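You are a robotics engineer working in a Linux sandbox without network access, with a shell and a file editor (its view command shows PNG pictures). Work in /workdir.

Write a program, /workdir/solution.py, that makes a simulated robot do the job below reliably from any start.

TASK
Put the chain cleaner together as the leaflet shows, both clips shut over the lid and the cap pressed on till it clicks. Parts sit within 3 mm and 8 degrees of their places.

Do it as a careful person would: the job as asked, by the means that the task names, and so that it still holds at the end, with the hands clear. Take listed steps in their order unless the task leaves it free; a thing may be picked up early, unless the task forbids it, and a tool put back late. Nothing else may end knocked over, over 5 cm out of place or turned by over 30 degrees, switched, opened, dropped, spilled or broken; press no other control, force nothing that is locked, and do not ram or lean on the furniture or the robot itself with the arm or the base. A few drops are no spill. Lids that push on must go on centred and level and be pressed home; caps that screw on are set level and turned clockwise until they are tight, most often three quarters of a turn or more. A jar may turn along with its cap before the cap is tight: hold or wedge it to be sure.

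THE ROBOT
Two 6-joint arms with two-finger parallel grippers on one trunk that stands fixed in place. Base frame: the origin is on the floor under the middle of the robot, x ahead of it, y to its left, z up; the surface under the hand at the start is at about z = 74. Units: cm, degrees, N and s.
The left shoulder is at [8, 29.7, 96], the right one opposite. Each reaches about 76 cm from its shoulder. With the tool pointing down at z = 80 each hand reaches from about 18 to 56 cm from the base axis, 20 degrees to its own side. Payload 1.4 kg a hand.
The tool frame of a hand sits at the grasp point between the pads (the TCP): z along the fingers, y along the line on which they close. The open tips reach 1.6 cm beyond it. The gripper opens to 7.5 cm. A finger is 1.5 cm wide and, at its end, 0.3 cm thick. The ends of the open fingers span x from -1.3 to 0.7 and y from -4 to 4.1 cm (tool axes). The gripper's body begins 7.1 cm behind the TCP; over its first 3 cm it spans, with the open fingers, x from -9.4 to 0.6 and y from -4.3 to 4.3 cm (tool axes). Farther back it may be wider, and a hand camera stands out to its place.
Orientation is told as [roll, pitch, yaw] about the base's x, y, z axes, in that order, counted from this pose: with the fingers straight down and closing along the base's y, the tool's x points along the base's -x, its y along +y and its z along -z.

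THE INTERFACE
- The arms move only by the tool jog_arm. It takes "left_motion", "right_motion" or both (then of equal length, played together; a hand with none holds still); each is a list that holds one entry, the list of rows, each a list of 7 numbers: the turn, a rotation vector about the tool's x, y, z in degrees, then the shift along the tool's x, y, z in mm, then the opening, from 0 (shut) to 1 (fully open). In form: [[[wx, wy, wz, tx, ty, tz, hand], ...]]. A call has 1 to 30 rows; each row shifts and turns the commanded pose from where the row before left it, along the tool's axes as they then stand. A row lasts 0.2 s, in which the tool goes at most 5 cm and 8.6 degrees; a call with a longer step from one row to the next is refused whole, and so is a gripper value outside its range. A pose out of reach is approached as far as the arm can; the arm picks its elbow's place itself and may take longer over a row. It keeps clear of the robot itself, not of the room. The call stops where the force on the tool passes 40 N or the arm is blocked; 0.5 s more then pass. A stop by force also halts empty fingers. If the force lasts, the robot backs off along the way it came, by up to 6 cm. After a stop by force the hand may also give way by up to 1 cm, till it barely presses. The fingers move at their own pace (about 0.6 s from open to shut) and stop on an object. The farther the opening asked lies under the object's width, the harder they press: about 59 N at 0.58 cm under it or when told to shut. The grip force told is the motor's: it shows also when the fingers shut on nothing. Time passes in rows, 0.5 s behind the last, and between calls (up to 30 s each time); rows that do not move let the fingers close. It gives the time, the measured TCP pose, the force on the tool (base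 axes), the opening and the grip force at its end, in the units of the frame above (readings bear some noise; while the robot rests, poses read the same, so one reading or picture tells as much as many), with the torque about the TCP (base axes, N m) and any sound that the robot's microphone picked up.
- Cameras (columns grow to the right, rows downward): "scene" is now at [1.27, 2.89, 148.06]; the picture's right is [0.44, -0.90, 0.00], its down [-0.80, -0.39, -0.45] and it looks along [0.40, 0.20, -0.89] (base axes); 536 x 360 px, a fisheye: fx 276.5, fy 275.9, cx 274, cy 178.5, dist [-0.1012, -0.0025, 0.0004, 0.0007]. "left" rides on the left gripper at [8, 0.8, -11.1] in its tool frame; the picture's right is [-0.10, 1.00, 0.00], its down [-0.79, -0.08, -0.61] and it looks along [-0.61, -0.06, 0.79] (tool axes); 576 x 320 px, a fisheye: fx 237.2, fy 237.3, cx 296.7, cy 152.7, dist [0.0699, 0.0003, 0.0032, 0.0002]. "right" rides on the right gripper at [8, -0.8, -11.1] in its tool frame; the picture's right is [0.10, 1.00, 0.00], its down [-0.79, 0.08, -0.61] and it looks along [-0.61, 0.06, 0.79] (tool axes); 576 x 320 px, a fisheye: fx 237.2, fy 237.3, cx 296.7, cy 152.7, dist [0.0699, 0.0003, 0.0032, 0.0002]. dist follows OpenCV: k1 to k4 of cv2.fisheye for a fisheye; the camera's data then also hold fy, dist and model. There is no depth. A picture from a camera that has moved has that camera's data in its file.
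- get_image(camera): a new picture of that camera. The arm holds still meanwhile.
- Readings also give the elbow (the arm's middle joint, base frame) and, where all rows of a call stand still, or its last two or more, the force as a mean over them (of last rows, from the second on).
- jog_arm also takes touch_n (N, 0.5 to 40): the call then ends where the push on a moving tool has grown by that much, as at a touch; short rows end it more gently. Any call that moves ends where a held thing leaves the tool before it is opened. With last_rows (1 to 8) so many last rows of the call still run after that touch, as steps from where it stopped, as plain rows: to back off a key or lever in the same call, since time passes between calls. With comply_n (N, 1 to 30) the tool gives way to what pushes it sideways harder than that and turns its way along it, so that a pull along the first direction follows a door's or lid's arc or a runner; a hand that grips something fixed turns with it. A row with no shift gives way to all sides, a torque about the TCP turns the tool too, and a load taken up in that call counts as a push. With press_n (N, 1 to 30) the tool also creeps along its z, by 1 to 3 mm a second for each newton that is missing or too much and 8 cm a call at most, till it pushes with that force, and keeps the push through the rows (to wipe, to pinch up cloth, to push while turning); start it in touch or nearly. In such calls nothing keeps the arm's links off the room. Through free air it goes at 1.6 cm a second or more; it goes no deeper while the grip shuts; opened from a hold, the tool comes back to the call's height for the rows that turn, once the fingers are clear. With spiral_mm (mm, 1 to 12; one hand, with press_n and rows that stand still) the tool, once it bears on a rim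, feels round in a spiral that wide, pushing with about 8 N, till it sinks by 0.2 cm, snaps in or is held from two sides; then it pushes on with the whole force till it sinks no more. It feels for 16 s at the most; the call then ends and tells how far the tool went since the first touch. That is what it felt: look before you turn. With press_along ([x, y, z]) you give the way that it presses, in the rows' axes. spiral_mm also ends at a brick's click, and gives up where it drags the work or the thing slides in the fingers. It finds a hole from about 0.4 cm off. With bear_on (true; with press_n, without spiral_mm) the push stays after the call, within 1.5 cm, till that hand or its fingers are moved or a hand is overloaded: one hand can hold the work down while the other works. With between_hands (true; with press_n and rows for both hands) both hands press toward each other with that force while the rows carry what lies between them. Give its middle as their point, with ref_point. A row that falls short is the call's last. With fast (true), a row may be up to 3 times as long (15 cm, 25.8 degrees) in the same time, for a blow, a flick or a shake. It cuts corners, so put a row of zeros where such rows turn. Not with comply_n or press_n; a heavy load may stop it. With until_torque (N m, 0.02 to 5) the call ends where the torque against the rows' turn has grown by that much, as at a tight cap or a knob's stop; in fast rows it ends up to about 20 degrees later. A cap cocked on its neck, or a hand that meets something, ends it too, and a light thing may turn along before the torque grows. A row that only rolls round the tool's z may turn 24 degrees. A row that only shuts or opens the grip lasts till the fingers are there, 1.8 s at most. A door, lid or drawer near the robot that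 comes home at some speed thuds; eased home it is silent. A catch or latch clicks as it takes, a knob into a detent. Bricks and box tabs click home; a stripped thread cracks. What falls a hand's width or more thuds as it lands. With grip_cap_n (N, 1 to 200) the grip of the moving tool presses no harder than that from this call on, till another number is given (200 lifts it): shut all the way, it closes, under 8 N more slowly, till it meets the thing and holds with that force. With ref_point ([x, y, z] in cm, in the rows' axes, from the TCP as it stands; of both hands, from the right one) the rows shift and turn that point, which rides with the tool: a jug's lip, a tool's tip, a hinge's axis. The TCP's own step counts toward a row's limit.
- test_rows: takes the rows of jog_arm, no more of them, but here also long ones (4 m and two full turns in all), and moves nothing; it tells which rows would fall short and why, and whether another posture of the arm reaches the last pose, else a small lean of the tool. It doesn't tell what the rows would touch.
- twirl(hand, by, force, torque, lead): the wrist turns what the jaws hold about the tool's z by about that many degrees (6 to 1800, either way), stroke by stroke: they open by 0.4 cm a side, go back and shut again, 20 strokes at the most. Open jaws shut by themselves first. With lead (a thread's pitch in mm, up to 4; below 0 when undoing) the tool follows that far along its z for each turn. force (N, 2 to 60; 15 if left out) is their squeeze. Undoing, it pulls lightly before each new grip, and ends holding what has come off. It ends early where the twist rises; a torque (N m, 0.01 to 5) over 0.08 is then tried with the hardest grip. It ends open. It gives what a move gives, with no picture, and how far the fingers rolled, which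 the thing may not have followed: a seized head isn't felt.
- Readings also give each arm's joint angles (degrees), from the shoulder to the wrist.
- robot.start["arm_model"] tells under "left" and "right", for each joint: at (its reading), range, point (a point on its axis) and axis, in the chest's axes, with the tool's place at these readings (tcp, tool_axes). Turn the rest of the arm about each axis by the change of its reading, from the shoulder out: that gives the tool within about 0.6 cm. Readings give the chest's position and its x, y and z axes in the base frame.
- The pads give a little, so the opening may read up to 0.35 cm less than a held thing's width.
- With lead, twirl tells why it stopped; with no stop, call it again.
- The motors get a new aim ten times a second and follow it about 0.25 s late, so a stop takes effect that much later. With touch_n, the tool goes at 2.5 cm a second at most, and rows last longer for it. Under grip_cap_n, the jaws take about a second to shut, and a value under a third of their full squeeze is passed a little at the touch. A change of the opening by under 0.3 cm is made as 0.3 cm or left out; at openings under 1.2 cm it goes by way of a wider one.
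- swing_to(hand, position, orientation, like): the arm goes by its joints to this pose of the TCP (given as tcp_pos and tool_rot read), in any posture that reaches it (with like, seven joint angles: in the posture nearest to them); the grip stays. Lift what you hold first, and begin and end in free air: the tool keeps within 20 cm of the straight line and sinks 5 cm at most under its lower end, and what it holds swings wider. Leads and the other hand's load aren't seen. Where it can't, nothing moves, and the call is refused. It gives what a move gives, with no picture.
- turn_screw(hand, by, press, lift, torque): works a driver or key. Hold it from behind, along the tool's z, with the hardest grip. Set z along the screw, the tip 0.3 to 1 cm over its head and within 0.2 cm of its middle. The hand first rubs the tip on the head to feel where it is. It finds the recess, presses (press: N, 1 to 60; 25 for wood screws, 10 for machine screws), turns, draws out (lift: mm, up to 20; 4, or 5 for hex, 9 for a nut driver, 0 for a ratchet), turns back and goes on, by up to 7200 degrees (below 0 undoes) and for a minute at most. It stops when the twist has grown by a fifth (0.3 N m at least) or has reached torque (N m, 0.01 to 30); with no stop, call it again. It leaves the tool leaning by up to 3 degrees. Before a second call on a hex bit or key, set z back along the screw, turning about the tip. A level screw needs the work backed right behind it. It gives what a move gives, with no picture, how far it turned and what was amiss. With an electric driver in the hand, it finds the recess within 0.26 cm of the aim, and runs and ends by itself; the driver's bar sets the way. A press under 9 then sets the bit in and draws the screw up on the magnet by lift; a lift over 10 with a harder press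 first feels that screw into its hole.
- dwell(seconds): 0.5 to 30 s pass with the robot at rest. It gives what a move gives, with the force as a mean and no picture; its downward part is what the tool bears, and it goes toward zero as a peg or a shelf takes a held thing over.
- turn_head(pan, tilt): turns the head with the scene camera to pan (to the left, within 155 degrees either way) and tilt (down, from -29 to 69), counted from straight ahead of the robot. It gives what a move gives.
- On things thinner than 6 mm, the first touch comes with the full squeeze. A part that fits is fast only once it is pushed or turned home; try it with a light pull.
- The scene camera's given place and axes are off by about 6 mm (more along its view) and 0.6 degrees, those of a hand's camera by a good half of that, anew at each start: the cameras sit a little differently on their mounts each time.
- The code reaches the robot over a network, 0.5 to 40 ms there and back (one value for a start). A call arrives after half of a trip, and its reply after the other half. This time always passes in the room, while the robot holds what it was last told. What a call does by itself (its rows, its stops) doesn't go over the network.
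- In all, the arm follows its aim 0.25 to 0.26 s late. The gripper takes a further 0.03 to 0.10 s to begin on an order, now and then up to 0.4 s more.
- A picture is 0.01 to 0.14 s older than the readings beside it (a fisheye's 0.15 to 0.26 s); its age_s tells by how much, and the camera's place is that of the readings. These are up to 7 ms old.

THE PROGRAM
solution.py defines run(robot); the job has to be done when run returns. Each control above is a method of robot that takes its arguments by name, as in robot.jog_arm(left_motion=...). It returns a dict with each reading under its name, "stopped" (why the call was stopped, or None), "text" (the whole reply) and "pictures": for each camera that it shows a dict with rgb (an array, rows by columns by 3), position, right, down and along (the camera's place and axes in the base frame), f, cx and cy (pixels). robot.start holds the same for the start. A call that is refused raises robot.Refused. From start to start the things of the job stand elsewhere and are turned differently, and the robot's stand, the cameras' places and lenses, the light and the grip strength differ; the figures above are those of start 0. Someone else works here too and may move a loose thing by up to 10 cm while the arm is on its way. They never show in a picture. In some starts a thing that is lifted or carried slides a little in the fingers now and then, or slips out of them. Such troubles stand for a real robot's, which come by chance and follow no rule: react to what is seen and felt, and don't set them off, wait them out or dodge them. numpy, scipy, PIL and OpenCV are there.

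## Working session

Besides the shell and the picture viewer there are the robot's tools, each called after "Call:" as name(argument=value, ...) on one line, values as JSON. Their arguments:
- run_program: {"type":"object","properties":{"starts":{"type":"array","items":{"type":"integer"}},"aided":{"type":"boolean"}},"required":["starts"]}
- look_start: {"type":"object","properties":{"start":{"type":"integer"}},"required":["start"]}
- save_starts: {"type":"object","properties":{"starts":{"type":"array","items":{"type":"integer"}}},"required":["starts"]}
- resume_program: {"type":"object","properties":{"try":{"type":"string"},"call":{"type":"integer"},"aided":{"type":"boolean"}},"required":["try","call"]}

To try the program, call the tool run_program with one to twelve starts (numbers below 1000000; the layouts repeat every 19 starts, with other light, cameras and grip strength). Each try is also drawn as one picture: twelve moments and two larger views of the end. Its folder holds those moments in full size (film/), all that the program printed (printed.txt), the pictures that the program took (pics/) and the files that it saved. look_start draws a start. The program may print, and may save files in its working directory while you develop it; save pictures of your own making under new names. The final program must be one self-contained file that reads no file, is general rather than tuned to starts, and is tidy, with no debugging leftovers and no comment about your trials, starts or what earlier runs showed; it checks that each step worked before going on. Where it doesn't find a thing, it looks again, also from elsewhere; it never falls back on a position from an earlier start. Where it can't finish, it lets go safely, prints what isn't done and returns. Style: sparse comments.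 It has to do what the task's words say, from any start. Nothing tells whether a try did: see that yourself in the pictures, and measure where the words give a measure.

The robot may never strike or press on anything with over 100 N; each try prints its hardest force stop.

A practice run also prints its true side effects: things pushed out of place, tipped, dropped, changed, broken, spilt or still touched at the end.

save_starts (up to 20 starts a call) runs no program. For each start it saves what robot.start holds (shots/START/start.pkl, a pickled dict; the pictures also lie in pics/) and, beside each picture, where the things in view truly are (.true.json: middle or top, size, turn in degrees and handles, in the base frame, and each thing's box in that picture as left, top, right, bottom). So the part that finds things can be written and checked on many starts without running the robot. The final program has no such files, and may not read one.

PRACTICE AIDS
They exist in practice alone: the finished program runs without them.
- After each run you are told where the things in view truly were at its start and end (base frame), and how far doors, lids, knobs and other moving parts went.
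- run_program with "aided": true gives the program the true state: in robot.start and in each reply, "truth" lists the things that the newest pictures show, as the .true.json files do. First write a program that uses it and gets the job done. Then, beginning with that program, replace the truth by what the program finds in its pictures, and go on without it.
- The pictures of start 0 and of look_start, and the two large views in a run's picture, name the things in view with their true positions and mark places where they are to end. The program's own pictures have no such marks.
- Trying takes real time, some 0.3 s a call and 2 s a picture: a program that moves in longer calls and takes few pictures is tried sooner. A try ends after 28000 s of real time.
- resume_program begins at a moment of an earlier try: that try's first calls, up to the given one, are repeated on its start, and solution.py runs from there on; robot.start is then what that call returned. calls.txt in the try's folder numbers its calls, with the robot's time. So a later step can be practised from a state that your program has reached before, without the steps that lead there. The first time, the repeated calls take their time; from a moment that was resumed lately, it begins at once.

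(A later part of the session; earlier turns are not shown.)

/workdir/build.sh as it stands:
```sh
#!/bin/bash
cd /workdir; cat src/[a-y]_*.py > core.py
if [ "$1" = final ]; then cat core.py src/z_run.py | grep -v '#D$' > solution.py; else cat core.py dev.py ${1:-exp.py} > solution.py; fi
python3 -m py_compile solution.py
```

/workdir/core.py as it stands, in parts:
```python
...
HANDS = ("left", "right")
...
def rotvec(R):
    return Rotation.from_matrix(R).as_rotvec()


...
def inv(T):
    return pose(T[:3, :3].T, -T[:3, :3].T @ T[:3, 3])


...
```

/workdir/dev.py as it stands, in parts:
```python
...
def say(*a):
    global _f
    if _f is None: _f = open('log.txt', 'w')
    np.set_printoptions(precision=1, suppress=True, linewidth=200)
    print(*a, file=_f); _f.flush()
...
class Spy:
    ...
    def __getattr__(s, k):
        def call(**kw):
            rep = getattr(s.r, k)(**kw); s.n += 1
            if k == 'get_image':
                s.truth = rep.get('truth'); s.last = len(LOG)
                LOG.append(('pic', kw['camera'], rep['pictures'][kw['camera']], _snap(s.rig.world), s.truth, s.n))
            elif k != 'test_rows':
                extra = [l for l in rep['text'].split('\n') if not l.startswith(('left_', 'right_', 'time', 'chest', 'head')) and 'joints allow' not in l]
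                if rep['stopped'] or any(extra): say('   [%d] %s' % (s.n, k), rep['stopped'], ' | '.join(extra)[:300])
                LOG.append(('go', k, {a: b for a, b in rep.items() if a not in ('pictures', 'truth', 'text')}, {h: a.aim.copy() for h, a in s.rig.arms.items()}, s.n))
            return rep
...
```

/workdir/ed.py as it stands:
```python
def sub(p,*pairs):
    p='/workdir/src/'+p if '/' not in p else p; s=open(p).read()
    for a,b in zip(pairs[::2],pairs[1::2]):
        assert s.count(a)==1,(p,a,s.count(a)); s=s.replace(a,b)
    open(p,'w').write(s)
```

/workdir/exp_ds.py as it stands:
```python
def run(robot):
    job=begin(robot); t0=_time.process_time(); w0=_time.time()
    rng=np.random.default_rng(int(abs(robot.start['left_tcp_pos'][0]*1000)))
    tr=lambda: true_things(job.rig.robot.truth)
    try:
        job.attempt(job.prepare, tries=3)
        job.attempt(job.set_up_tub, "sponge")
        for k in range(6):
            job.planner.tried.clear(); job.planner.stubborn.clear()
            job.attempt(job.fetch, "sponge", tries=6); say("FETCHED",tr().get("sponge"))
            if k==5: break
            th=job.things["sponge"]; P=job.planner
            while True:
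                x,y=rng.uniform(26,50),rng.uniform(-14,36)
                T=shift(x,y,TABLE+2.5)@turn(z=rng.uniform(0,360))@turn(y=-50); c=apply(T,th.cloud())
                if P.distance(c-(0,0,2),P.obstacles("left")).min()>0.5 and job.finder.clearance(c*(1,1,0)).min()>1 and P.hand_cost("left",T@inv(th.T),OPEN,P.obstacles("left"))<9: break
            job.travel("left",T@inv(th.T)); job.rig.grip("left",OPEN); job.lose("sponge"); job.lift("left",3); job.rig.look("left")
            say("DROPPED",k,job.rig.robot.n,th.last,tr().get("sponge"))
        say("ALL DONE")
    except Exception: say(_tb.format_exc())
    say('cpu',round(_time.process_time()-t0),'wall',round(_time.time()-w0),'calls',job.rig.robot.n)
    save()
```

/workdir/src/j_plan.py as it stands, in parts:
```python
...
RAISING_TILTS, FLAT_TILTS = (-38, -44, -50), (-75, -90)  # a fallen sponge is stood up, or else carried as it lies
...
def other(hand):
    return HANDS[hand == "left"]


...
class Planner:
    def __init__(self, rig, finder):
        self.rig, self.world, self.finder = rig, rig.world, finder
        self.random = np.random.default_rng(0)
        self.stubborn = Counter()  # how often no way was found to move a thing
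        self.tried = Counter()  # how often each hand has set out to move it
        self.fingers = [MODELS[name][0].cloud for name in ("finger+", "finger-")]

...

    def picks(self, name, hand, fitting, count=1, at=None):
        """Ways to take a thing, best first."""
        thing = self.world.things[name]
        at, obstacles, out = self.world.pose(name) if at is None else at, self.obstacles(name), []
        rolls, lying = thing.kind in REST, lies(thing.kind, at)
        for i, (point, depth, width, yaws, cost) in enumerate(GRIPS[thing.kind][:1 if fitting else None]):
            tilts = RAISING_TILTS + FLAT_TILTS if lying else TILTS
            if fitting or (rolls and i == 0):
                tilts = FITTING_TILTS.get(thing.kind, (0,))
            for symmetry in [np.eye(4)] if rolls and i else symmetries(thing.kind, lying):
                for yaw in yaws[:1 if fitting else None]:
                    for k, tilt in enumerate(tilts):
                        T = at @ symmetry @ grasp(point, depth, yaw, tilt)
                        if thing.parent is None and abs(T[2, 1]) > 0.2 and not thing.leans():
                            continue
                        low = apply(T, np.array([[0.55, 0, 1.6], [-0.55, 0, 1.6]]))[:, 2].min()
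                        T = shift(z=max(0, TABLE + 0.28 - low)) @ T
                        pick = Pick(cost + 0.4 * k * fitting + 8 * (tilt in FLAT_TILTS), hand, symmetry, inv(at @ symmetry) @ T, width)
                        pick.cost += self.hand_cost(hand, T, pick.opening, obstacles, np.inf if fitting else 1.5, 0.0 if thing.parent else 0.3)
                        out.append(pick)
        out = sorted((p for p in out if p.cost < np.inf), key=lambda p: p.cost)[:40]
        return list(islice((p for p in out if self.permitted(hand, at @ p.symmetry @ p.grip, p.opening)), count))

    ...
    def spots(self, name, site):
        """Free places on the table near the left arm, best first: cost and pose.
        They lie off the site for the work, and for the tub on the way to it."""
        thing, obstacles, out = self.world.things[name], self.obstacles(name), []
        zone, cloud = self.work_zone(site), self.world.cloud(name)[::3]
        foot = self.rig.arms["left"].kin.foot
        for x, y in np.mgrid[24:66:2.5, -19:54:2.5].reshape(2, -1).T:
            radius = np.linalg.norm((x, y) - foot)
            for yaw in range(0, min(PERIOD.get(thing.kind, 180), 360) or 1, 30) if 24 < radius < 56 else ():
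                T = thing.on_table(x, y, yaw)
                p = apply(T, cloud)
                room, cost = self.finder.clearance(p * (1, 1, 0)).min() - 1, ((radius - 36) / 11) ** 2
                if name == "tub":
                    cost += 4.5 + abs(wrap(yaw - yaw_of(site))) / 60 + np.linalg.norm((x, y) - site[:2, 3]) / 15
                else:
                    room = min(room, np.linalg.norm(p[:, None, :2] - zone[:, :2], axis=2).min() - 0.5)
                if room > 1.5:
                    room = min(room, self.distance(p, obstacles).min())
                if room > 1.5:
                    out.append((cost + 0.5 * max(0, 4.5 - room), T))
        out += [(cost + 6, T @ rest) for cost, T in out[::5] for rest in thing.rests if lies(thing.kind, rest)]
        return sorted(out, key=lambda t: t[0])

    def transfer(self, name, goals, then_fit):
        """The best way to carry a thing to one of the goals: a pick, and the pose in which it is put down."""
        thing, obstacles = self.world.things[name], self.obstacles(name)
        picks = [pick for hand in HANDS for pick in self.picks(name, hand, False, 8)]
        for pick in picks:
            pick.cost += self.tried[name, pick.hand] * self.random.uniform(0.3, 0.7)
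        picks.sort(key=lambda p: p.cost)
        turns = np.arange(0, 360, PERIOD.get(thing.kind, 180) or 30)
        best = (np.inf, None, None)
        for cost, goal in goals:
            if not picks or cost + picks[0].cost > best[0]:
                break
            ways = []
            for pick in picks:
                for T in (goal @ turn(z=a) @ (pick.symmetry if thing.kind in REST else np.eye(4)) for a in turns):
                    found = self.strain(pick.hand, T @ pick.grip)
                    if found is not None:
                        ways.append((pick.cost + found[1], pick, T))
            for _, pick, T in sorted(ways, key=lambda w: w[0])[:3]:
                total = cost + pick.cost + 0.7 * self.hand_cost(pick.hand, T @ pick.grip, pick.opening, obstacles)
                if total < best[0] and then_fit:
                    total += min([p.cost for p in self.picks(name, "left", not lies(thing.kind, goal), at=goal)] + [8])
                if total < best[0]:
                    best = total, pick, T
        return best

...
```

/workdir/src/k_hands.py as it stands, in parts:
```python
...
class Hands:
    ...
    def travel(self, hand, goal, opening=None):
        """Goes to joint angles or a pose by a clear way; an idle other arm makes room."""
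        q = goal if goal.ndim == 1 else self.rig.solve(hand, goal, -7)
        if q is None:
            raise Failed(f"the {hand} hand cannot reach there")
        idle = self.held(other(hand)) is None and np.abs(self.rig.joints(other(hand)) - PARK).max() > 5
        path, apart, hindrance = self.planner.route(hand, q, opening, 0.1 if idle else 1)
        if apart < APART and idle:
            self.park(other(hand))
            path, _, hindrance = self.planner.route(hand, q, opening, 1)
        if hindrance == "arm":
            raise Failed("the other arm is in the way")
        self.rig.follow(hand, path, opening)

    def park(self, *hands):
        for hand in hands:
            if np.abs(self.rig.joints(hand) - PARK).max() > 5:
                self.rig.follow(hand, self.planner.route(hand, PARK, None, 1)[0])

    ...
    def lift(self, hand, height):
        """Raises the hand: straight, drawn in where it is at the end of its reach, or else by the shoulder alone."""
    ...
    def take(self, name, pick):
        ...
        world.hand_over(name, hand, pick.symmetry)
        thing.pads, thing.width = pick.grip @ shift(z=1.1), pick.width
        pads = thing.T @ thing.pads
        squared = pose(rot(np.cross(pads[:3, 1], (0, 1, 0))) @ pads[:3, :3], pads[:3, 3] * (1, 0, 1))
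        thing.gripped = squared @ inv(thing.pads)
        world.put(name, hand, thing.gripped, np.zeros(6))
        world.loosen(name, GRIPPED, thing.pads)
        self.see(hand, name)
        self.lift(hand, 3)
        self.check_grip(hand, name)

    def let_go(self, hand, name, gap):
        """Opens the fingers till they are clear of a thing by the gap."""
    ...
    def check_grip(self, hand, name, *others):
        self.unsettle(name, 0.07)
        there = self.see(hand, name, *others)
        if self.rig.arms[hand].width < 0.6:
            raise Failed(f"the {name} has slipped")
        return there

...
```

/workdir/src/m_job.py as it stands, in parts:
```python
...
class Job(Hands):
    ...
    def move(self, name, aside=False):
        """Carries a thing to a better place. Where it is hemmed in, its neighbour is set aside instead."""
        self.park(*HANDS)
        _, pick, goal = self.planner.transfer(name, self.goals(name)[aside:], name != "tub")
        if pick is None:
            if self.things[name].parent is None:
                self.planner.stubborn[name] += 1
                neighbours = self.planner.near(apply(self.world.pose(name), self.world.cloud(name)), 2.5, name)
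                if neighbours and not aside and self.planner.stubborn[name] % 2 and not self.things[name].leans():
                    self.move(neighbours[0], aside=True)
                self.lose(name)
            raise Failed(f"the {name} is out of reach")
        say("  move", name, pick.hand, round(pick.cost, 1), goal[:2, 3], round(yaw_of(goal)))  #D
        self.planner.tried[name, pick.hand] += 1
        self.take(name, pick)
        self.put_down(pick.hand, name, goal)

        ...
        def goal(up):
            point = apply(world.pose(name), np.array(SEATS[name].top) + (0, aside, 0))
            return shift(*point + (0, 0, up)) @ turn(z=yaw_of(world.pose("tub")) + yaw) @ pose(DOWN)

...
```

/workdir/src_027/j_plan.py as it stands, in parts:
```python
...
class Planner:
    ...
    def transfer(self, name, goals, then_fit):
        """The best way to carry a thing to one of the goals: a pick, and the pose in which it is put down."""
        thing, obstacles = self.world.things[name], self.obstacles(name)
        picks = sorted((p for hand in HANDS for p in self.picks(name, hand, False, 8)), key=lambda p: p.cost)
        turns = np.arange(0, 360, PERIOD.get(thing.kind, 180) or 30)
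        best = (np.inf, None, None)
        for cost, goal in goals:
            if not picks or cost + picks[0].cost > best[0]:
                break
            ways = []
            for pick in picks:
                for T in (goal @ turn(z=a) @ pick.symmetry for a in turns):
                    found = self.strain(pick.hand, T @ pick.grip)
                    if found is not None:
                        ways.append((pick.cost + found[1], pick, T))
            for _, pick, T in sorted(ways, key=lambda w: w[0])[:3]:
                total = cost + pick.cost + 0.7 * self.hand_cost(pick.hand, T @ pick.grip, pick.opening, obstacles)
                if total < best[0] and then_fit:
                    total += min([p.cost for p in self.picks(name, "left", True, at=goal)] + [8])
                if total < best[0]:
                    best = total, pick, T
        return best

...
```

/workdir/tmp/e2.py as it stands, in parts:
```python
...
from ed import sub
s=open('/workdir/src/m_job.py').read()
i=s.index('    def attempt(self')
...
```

View /workdir/tmp/s.png

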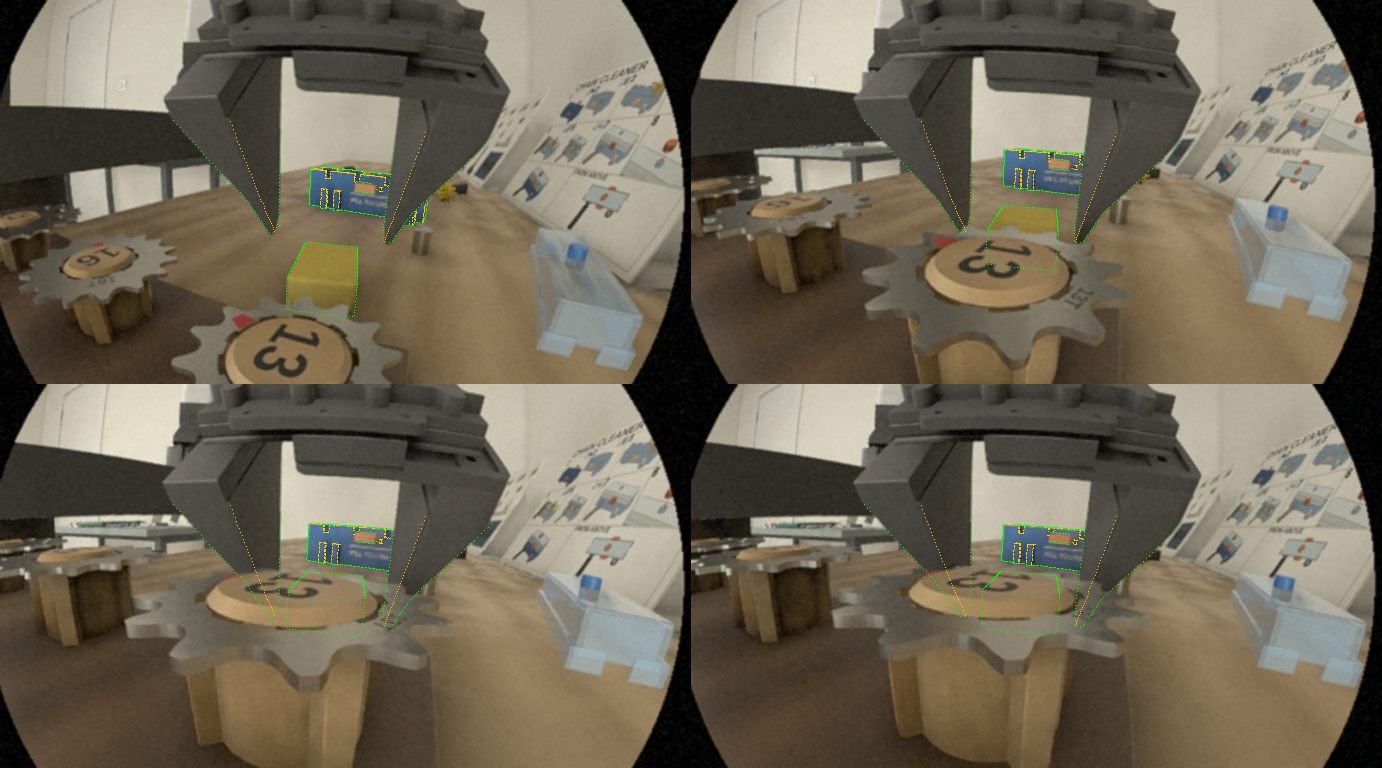

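```bash
cd /workdir && export OMP_NUM_THREADS=1 OPENBLAS_NUM_THREADS=1 && cat > e1.py <<'E'
from ed import sub
sub('src/j_plan.py',
'''        self.tried = Counter()  # how often each hand has set out to move it
''','''        self.failed = []  # poses of the tool in which a thing could not be taken
''',
'''        picks = [pick for hand in HANDS for pick in self.picks(name, hand, False, 8)]
        for pick in picks:
            pick.cost += self.tried[name, pick.hand] * self.random.uniform(0.3, 0.7)
        picks.sort(key=lambda p: p.cost)
''','''        picks = sorted((p for hand in HANDS for p in self.picks(name, hand, False, 8)), key=lambda p: p.cost)
''',
'''+ 8 * (tilt in FLAT_TILTS), hand, symmetry, inv(at @ symmetry) @ T, width)
''','''+ 5 * (tilt in FLAT_TILTS), hand, symmetry, inv(at @ symmetry) @ T, width)
                        pick.cost += 1.2 * self.failures(hand, T) ** 2
''',
'''(cost + 6, T @ rest)''','''(cost + 3, T @ rest)''',
'''    def picks(self, name''','''    def failures(self, hand, T):
        steps = [inv(T) @ failed for who, failed in self.failed if who == hand]
        return sum(np.linalg.norm(step[:3, 3]) < 3 and np.linalg.norm(rotvec(step[:3, :3])) < 0.4 for step in steps)

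    def picks(self, name''')
sub('src/m_job.py',
'''        self.planner.tried[name, pick.hand] += 1
''','')
sub('src/k_hands.py',
'''        self.park(other(hand))
        self.travel(hand, goal(4), pick.opening)
''','''        self.park(other(hand))
        self.planner.failed.append((hand, goal()))
        self.travel(hand, goal(4), pick.opening)
''',
'''        self.lift(hand, 3)
        self.check_grip(hand, name)
''','''        self.lift(hand, 3)
        self.check_grip(hand, name)
        self.planner.failed.pop()
''')
E
python3 e1.py; ./build.sh; grep -h "route" runs/055*/log.txt | awk '{print $2,$3}' | sort | uniq -c | sort -k1 -n | tail; grep -h "route" runs/054*/log.txt | awk '{print $2,$3}' | sort | uniq -c | sort -k1 -n | tail -5; grep -h -A1 "route left -50" runs/055*/log.txt | grep -v route | cut -c1-200 | sort | uniq -c | sort -n | tail -4
```

```text
      1 left -1.7
      1 left -1.8
      1 right -0.1
      1 right -0.5
      1 right -0.7
      1 right -0.9
      1 right -1.2
      4 right -50
      6 right -1.1
     13 left -50
      2 right -0.1
      2 right -0.4
      2 right -0.5
      2 right -0.6
      5 left -50
      1   move tub left 0.0 [41.5 23.5] 60
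      1   move tub left 0.5 [31.5 48.5] -60
      2   move sponge right 4.2 [36.5  6. ] 150
     12 --
```

```bash
cd /workdir && grep -B6 -A3 -m1 "route left -50" runs/055_start14/log.txt | cut -c1-200; sed -n 1,5p runs/055_start14/calls.txt | cut -c1-300; grep -c test_rows runs/055_start14/calls.txt; grep -B3 -A3 "route left -50" runs/054*/log.txt | cut -c1-220 | head -50
```

```text
      route left -0.7 35 35.5
      [19] l
      identify tub [45.4 24.9] -178 0.9 1.74 
      identify tub [45.6 24.9] 2 0.73 1.03 
      identify magnet [46.9 12.7] 0 0.93 1.85 
      identify sponge [29.2 20.6] 28 0.84 1.79 
      route left -50 23 37.6
      [32] l
      identify brush 1 [34.2 37.2] 28 0.9 1.84 
      identify brush 1 [32.5 49.6] 132 0.88 1.78 
1 4.7 s jog_arm
2 10.4 s jog_arm
3 11.5 s turn_head
4 12.6 s dwell
5 12.6 s get_image
70
runs/054_start146/log.txt-      identify sponge [30.7 -7.2] 82 0.6 0.9 [0. 1. 0.]
runs/054_start146/log.txt-      identify sponge [31.3 -5. ] 47 0.52 0.64 [0. 1. 0.]
runs/054_start146/log.txt-  move sponge left 5.8 [34. 51.] 120
runs/054_start146/log.txt:      route left -50 25 18.7
runs/054_start146/log.txt-   [181] jog_arm None left hand out of reach, approached as far as the arm can: row 25 (row 25: the arm would meet the robot's body; short by 1.5 cm and 1.0 degrees)
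runs/054_start146/log.txt-  FAILED the left arm stopped: out of reach
runs/054_start146/log.txt-  <checkpoint 181 failed>
--
runs/054_start146/log.txt-STEP fit ('sponge',) 3
runs/054_start146/log.txt-  <checkpoint 202 >
runs/054_start146/log.txt-  move sponge left 6.2 [34. 51.] 120
runs/054_start146/log.txt:      route left -50 25 18.7
runs/054_start146/log.txt-   [217] jog_arm None left hand out of reach, approached as far as the arm can: row 25 (row 25: the arm would meet the robot's body; short by 1.7 cm and 2.0 degrees)
runs/054_start146/log.txt-  FAILED the left arm stopped: out of reach
runs/054_start146/log.txt-  <checkpoint 217 failed>
--
runs/054_start146/log.txt-      identify sponge [31.7 -7.7] 0 0.61 0.74 
runs/054_start146/log.txt-      identify sponge [31.4 -5.3] 47 0.56 0.72 [0. 1. 0.]
runs/054_start146/log.txt-  move sponge left 6.4 [34. 51.] 120
runs/054_start146/log.txt:      route left -50 25 18.6
runs/054_start146/log.txt-   [246] jog_arm None left hand out of reach, approached as far as the arm can: row 25 (row 25: the arm would meet the robot's body; short by 1.7 cm and 2.0 degrees)
runs/054_start146/log.txt-  FAILED the left arm stopped: out of reach
runs/054_start146/log.txt-  <checkpoint 246 failed>
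--
runs/054_start146/log.txt-      identify sponge [30.3 -7.4] 80 0.62 1.0 [0. 1. 0.]
runs/054_start146/log.txt-      identify sponge [31.8 -3.9] 0 0.53 0.65 [0. 1. 0.]
runs/054_start146/log.txt-  move sponge left 7.5 [34. 51.] 120
runs/054_start146/log.txt:      route left -50 25 18.6
runs/054_start146/log.txt-   [275] jog_arm None left hand out of reach, approached as far as the arm can: row 25 (row 25: the arm would meet the robot's body; short by 1.6 cm and 1.0 degrees)
runs/054_start146/log.txt-  FAILED the left arm stopped: out of reach
runs/054_start146/log.txt-  <checkpoint 275 failed>
--
runs/054_start150/log.txt-      identify paddle [52.  22.8] 0 0.8 1.6 
runs/054_start150/log.txt-      identify paddle [51.9 22.6] 55 0.75 1.08 
runs/054_start150/log.txt-      identify paddle [51.9 22.6] 110 0.73 1.09 
runs/054_start150/log.txt:      route left -50 19 49.0
runs/054_start150/log.txt-      [29] l tub 0.95 brush 1 0.85 paddle 0.83 cap 0.81 err [-3.2  5.7 -0. ] 0.4
runs/054_start150/log.txt-      identify magnet [60.9 32.5] 0 0.43 0.74 
runs/054_start150/log.txt-      identify handle [26.6 35. ] 20 0.96 1.85 
```

```bash
cd /workdir && cat > e1.py <<'E'
from ed import sub
sub('./dev.py',
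'''            rep = getattr(s.r, k)(**kw); s.n += 1
''','''            try: rep = getattr(s.r, k)(**kw); s.n += 1
            except s.Refused as why: say('      refused', k, str(why)[:200]); raise
            if k == 'test_rows' and 'fall short' in rep['text'] and 'other arm' not in rep['text']: say('      tested', rep['text'][:260].replace('\\n', ' '))
''')
sub('./exp_ds.py','job.planner.tried.clear(); ','')
E
python3 e1.py; ./build.sh
```

```text
(no output)
```

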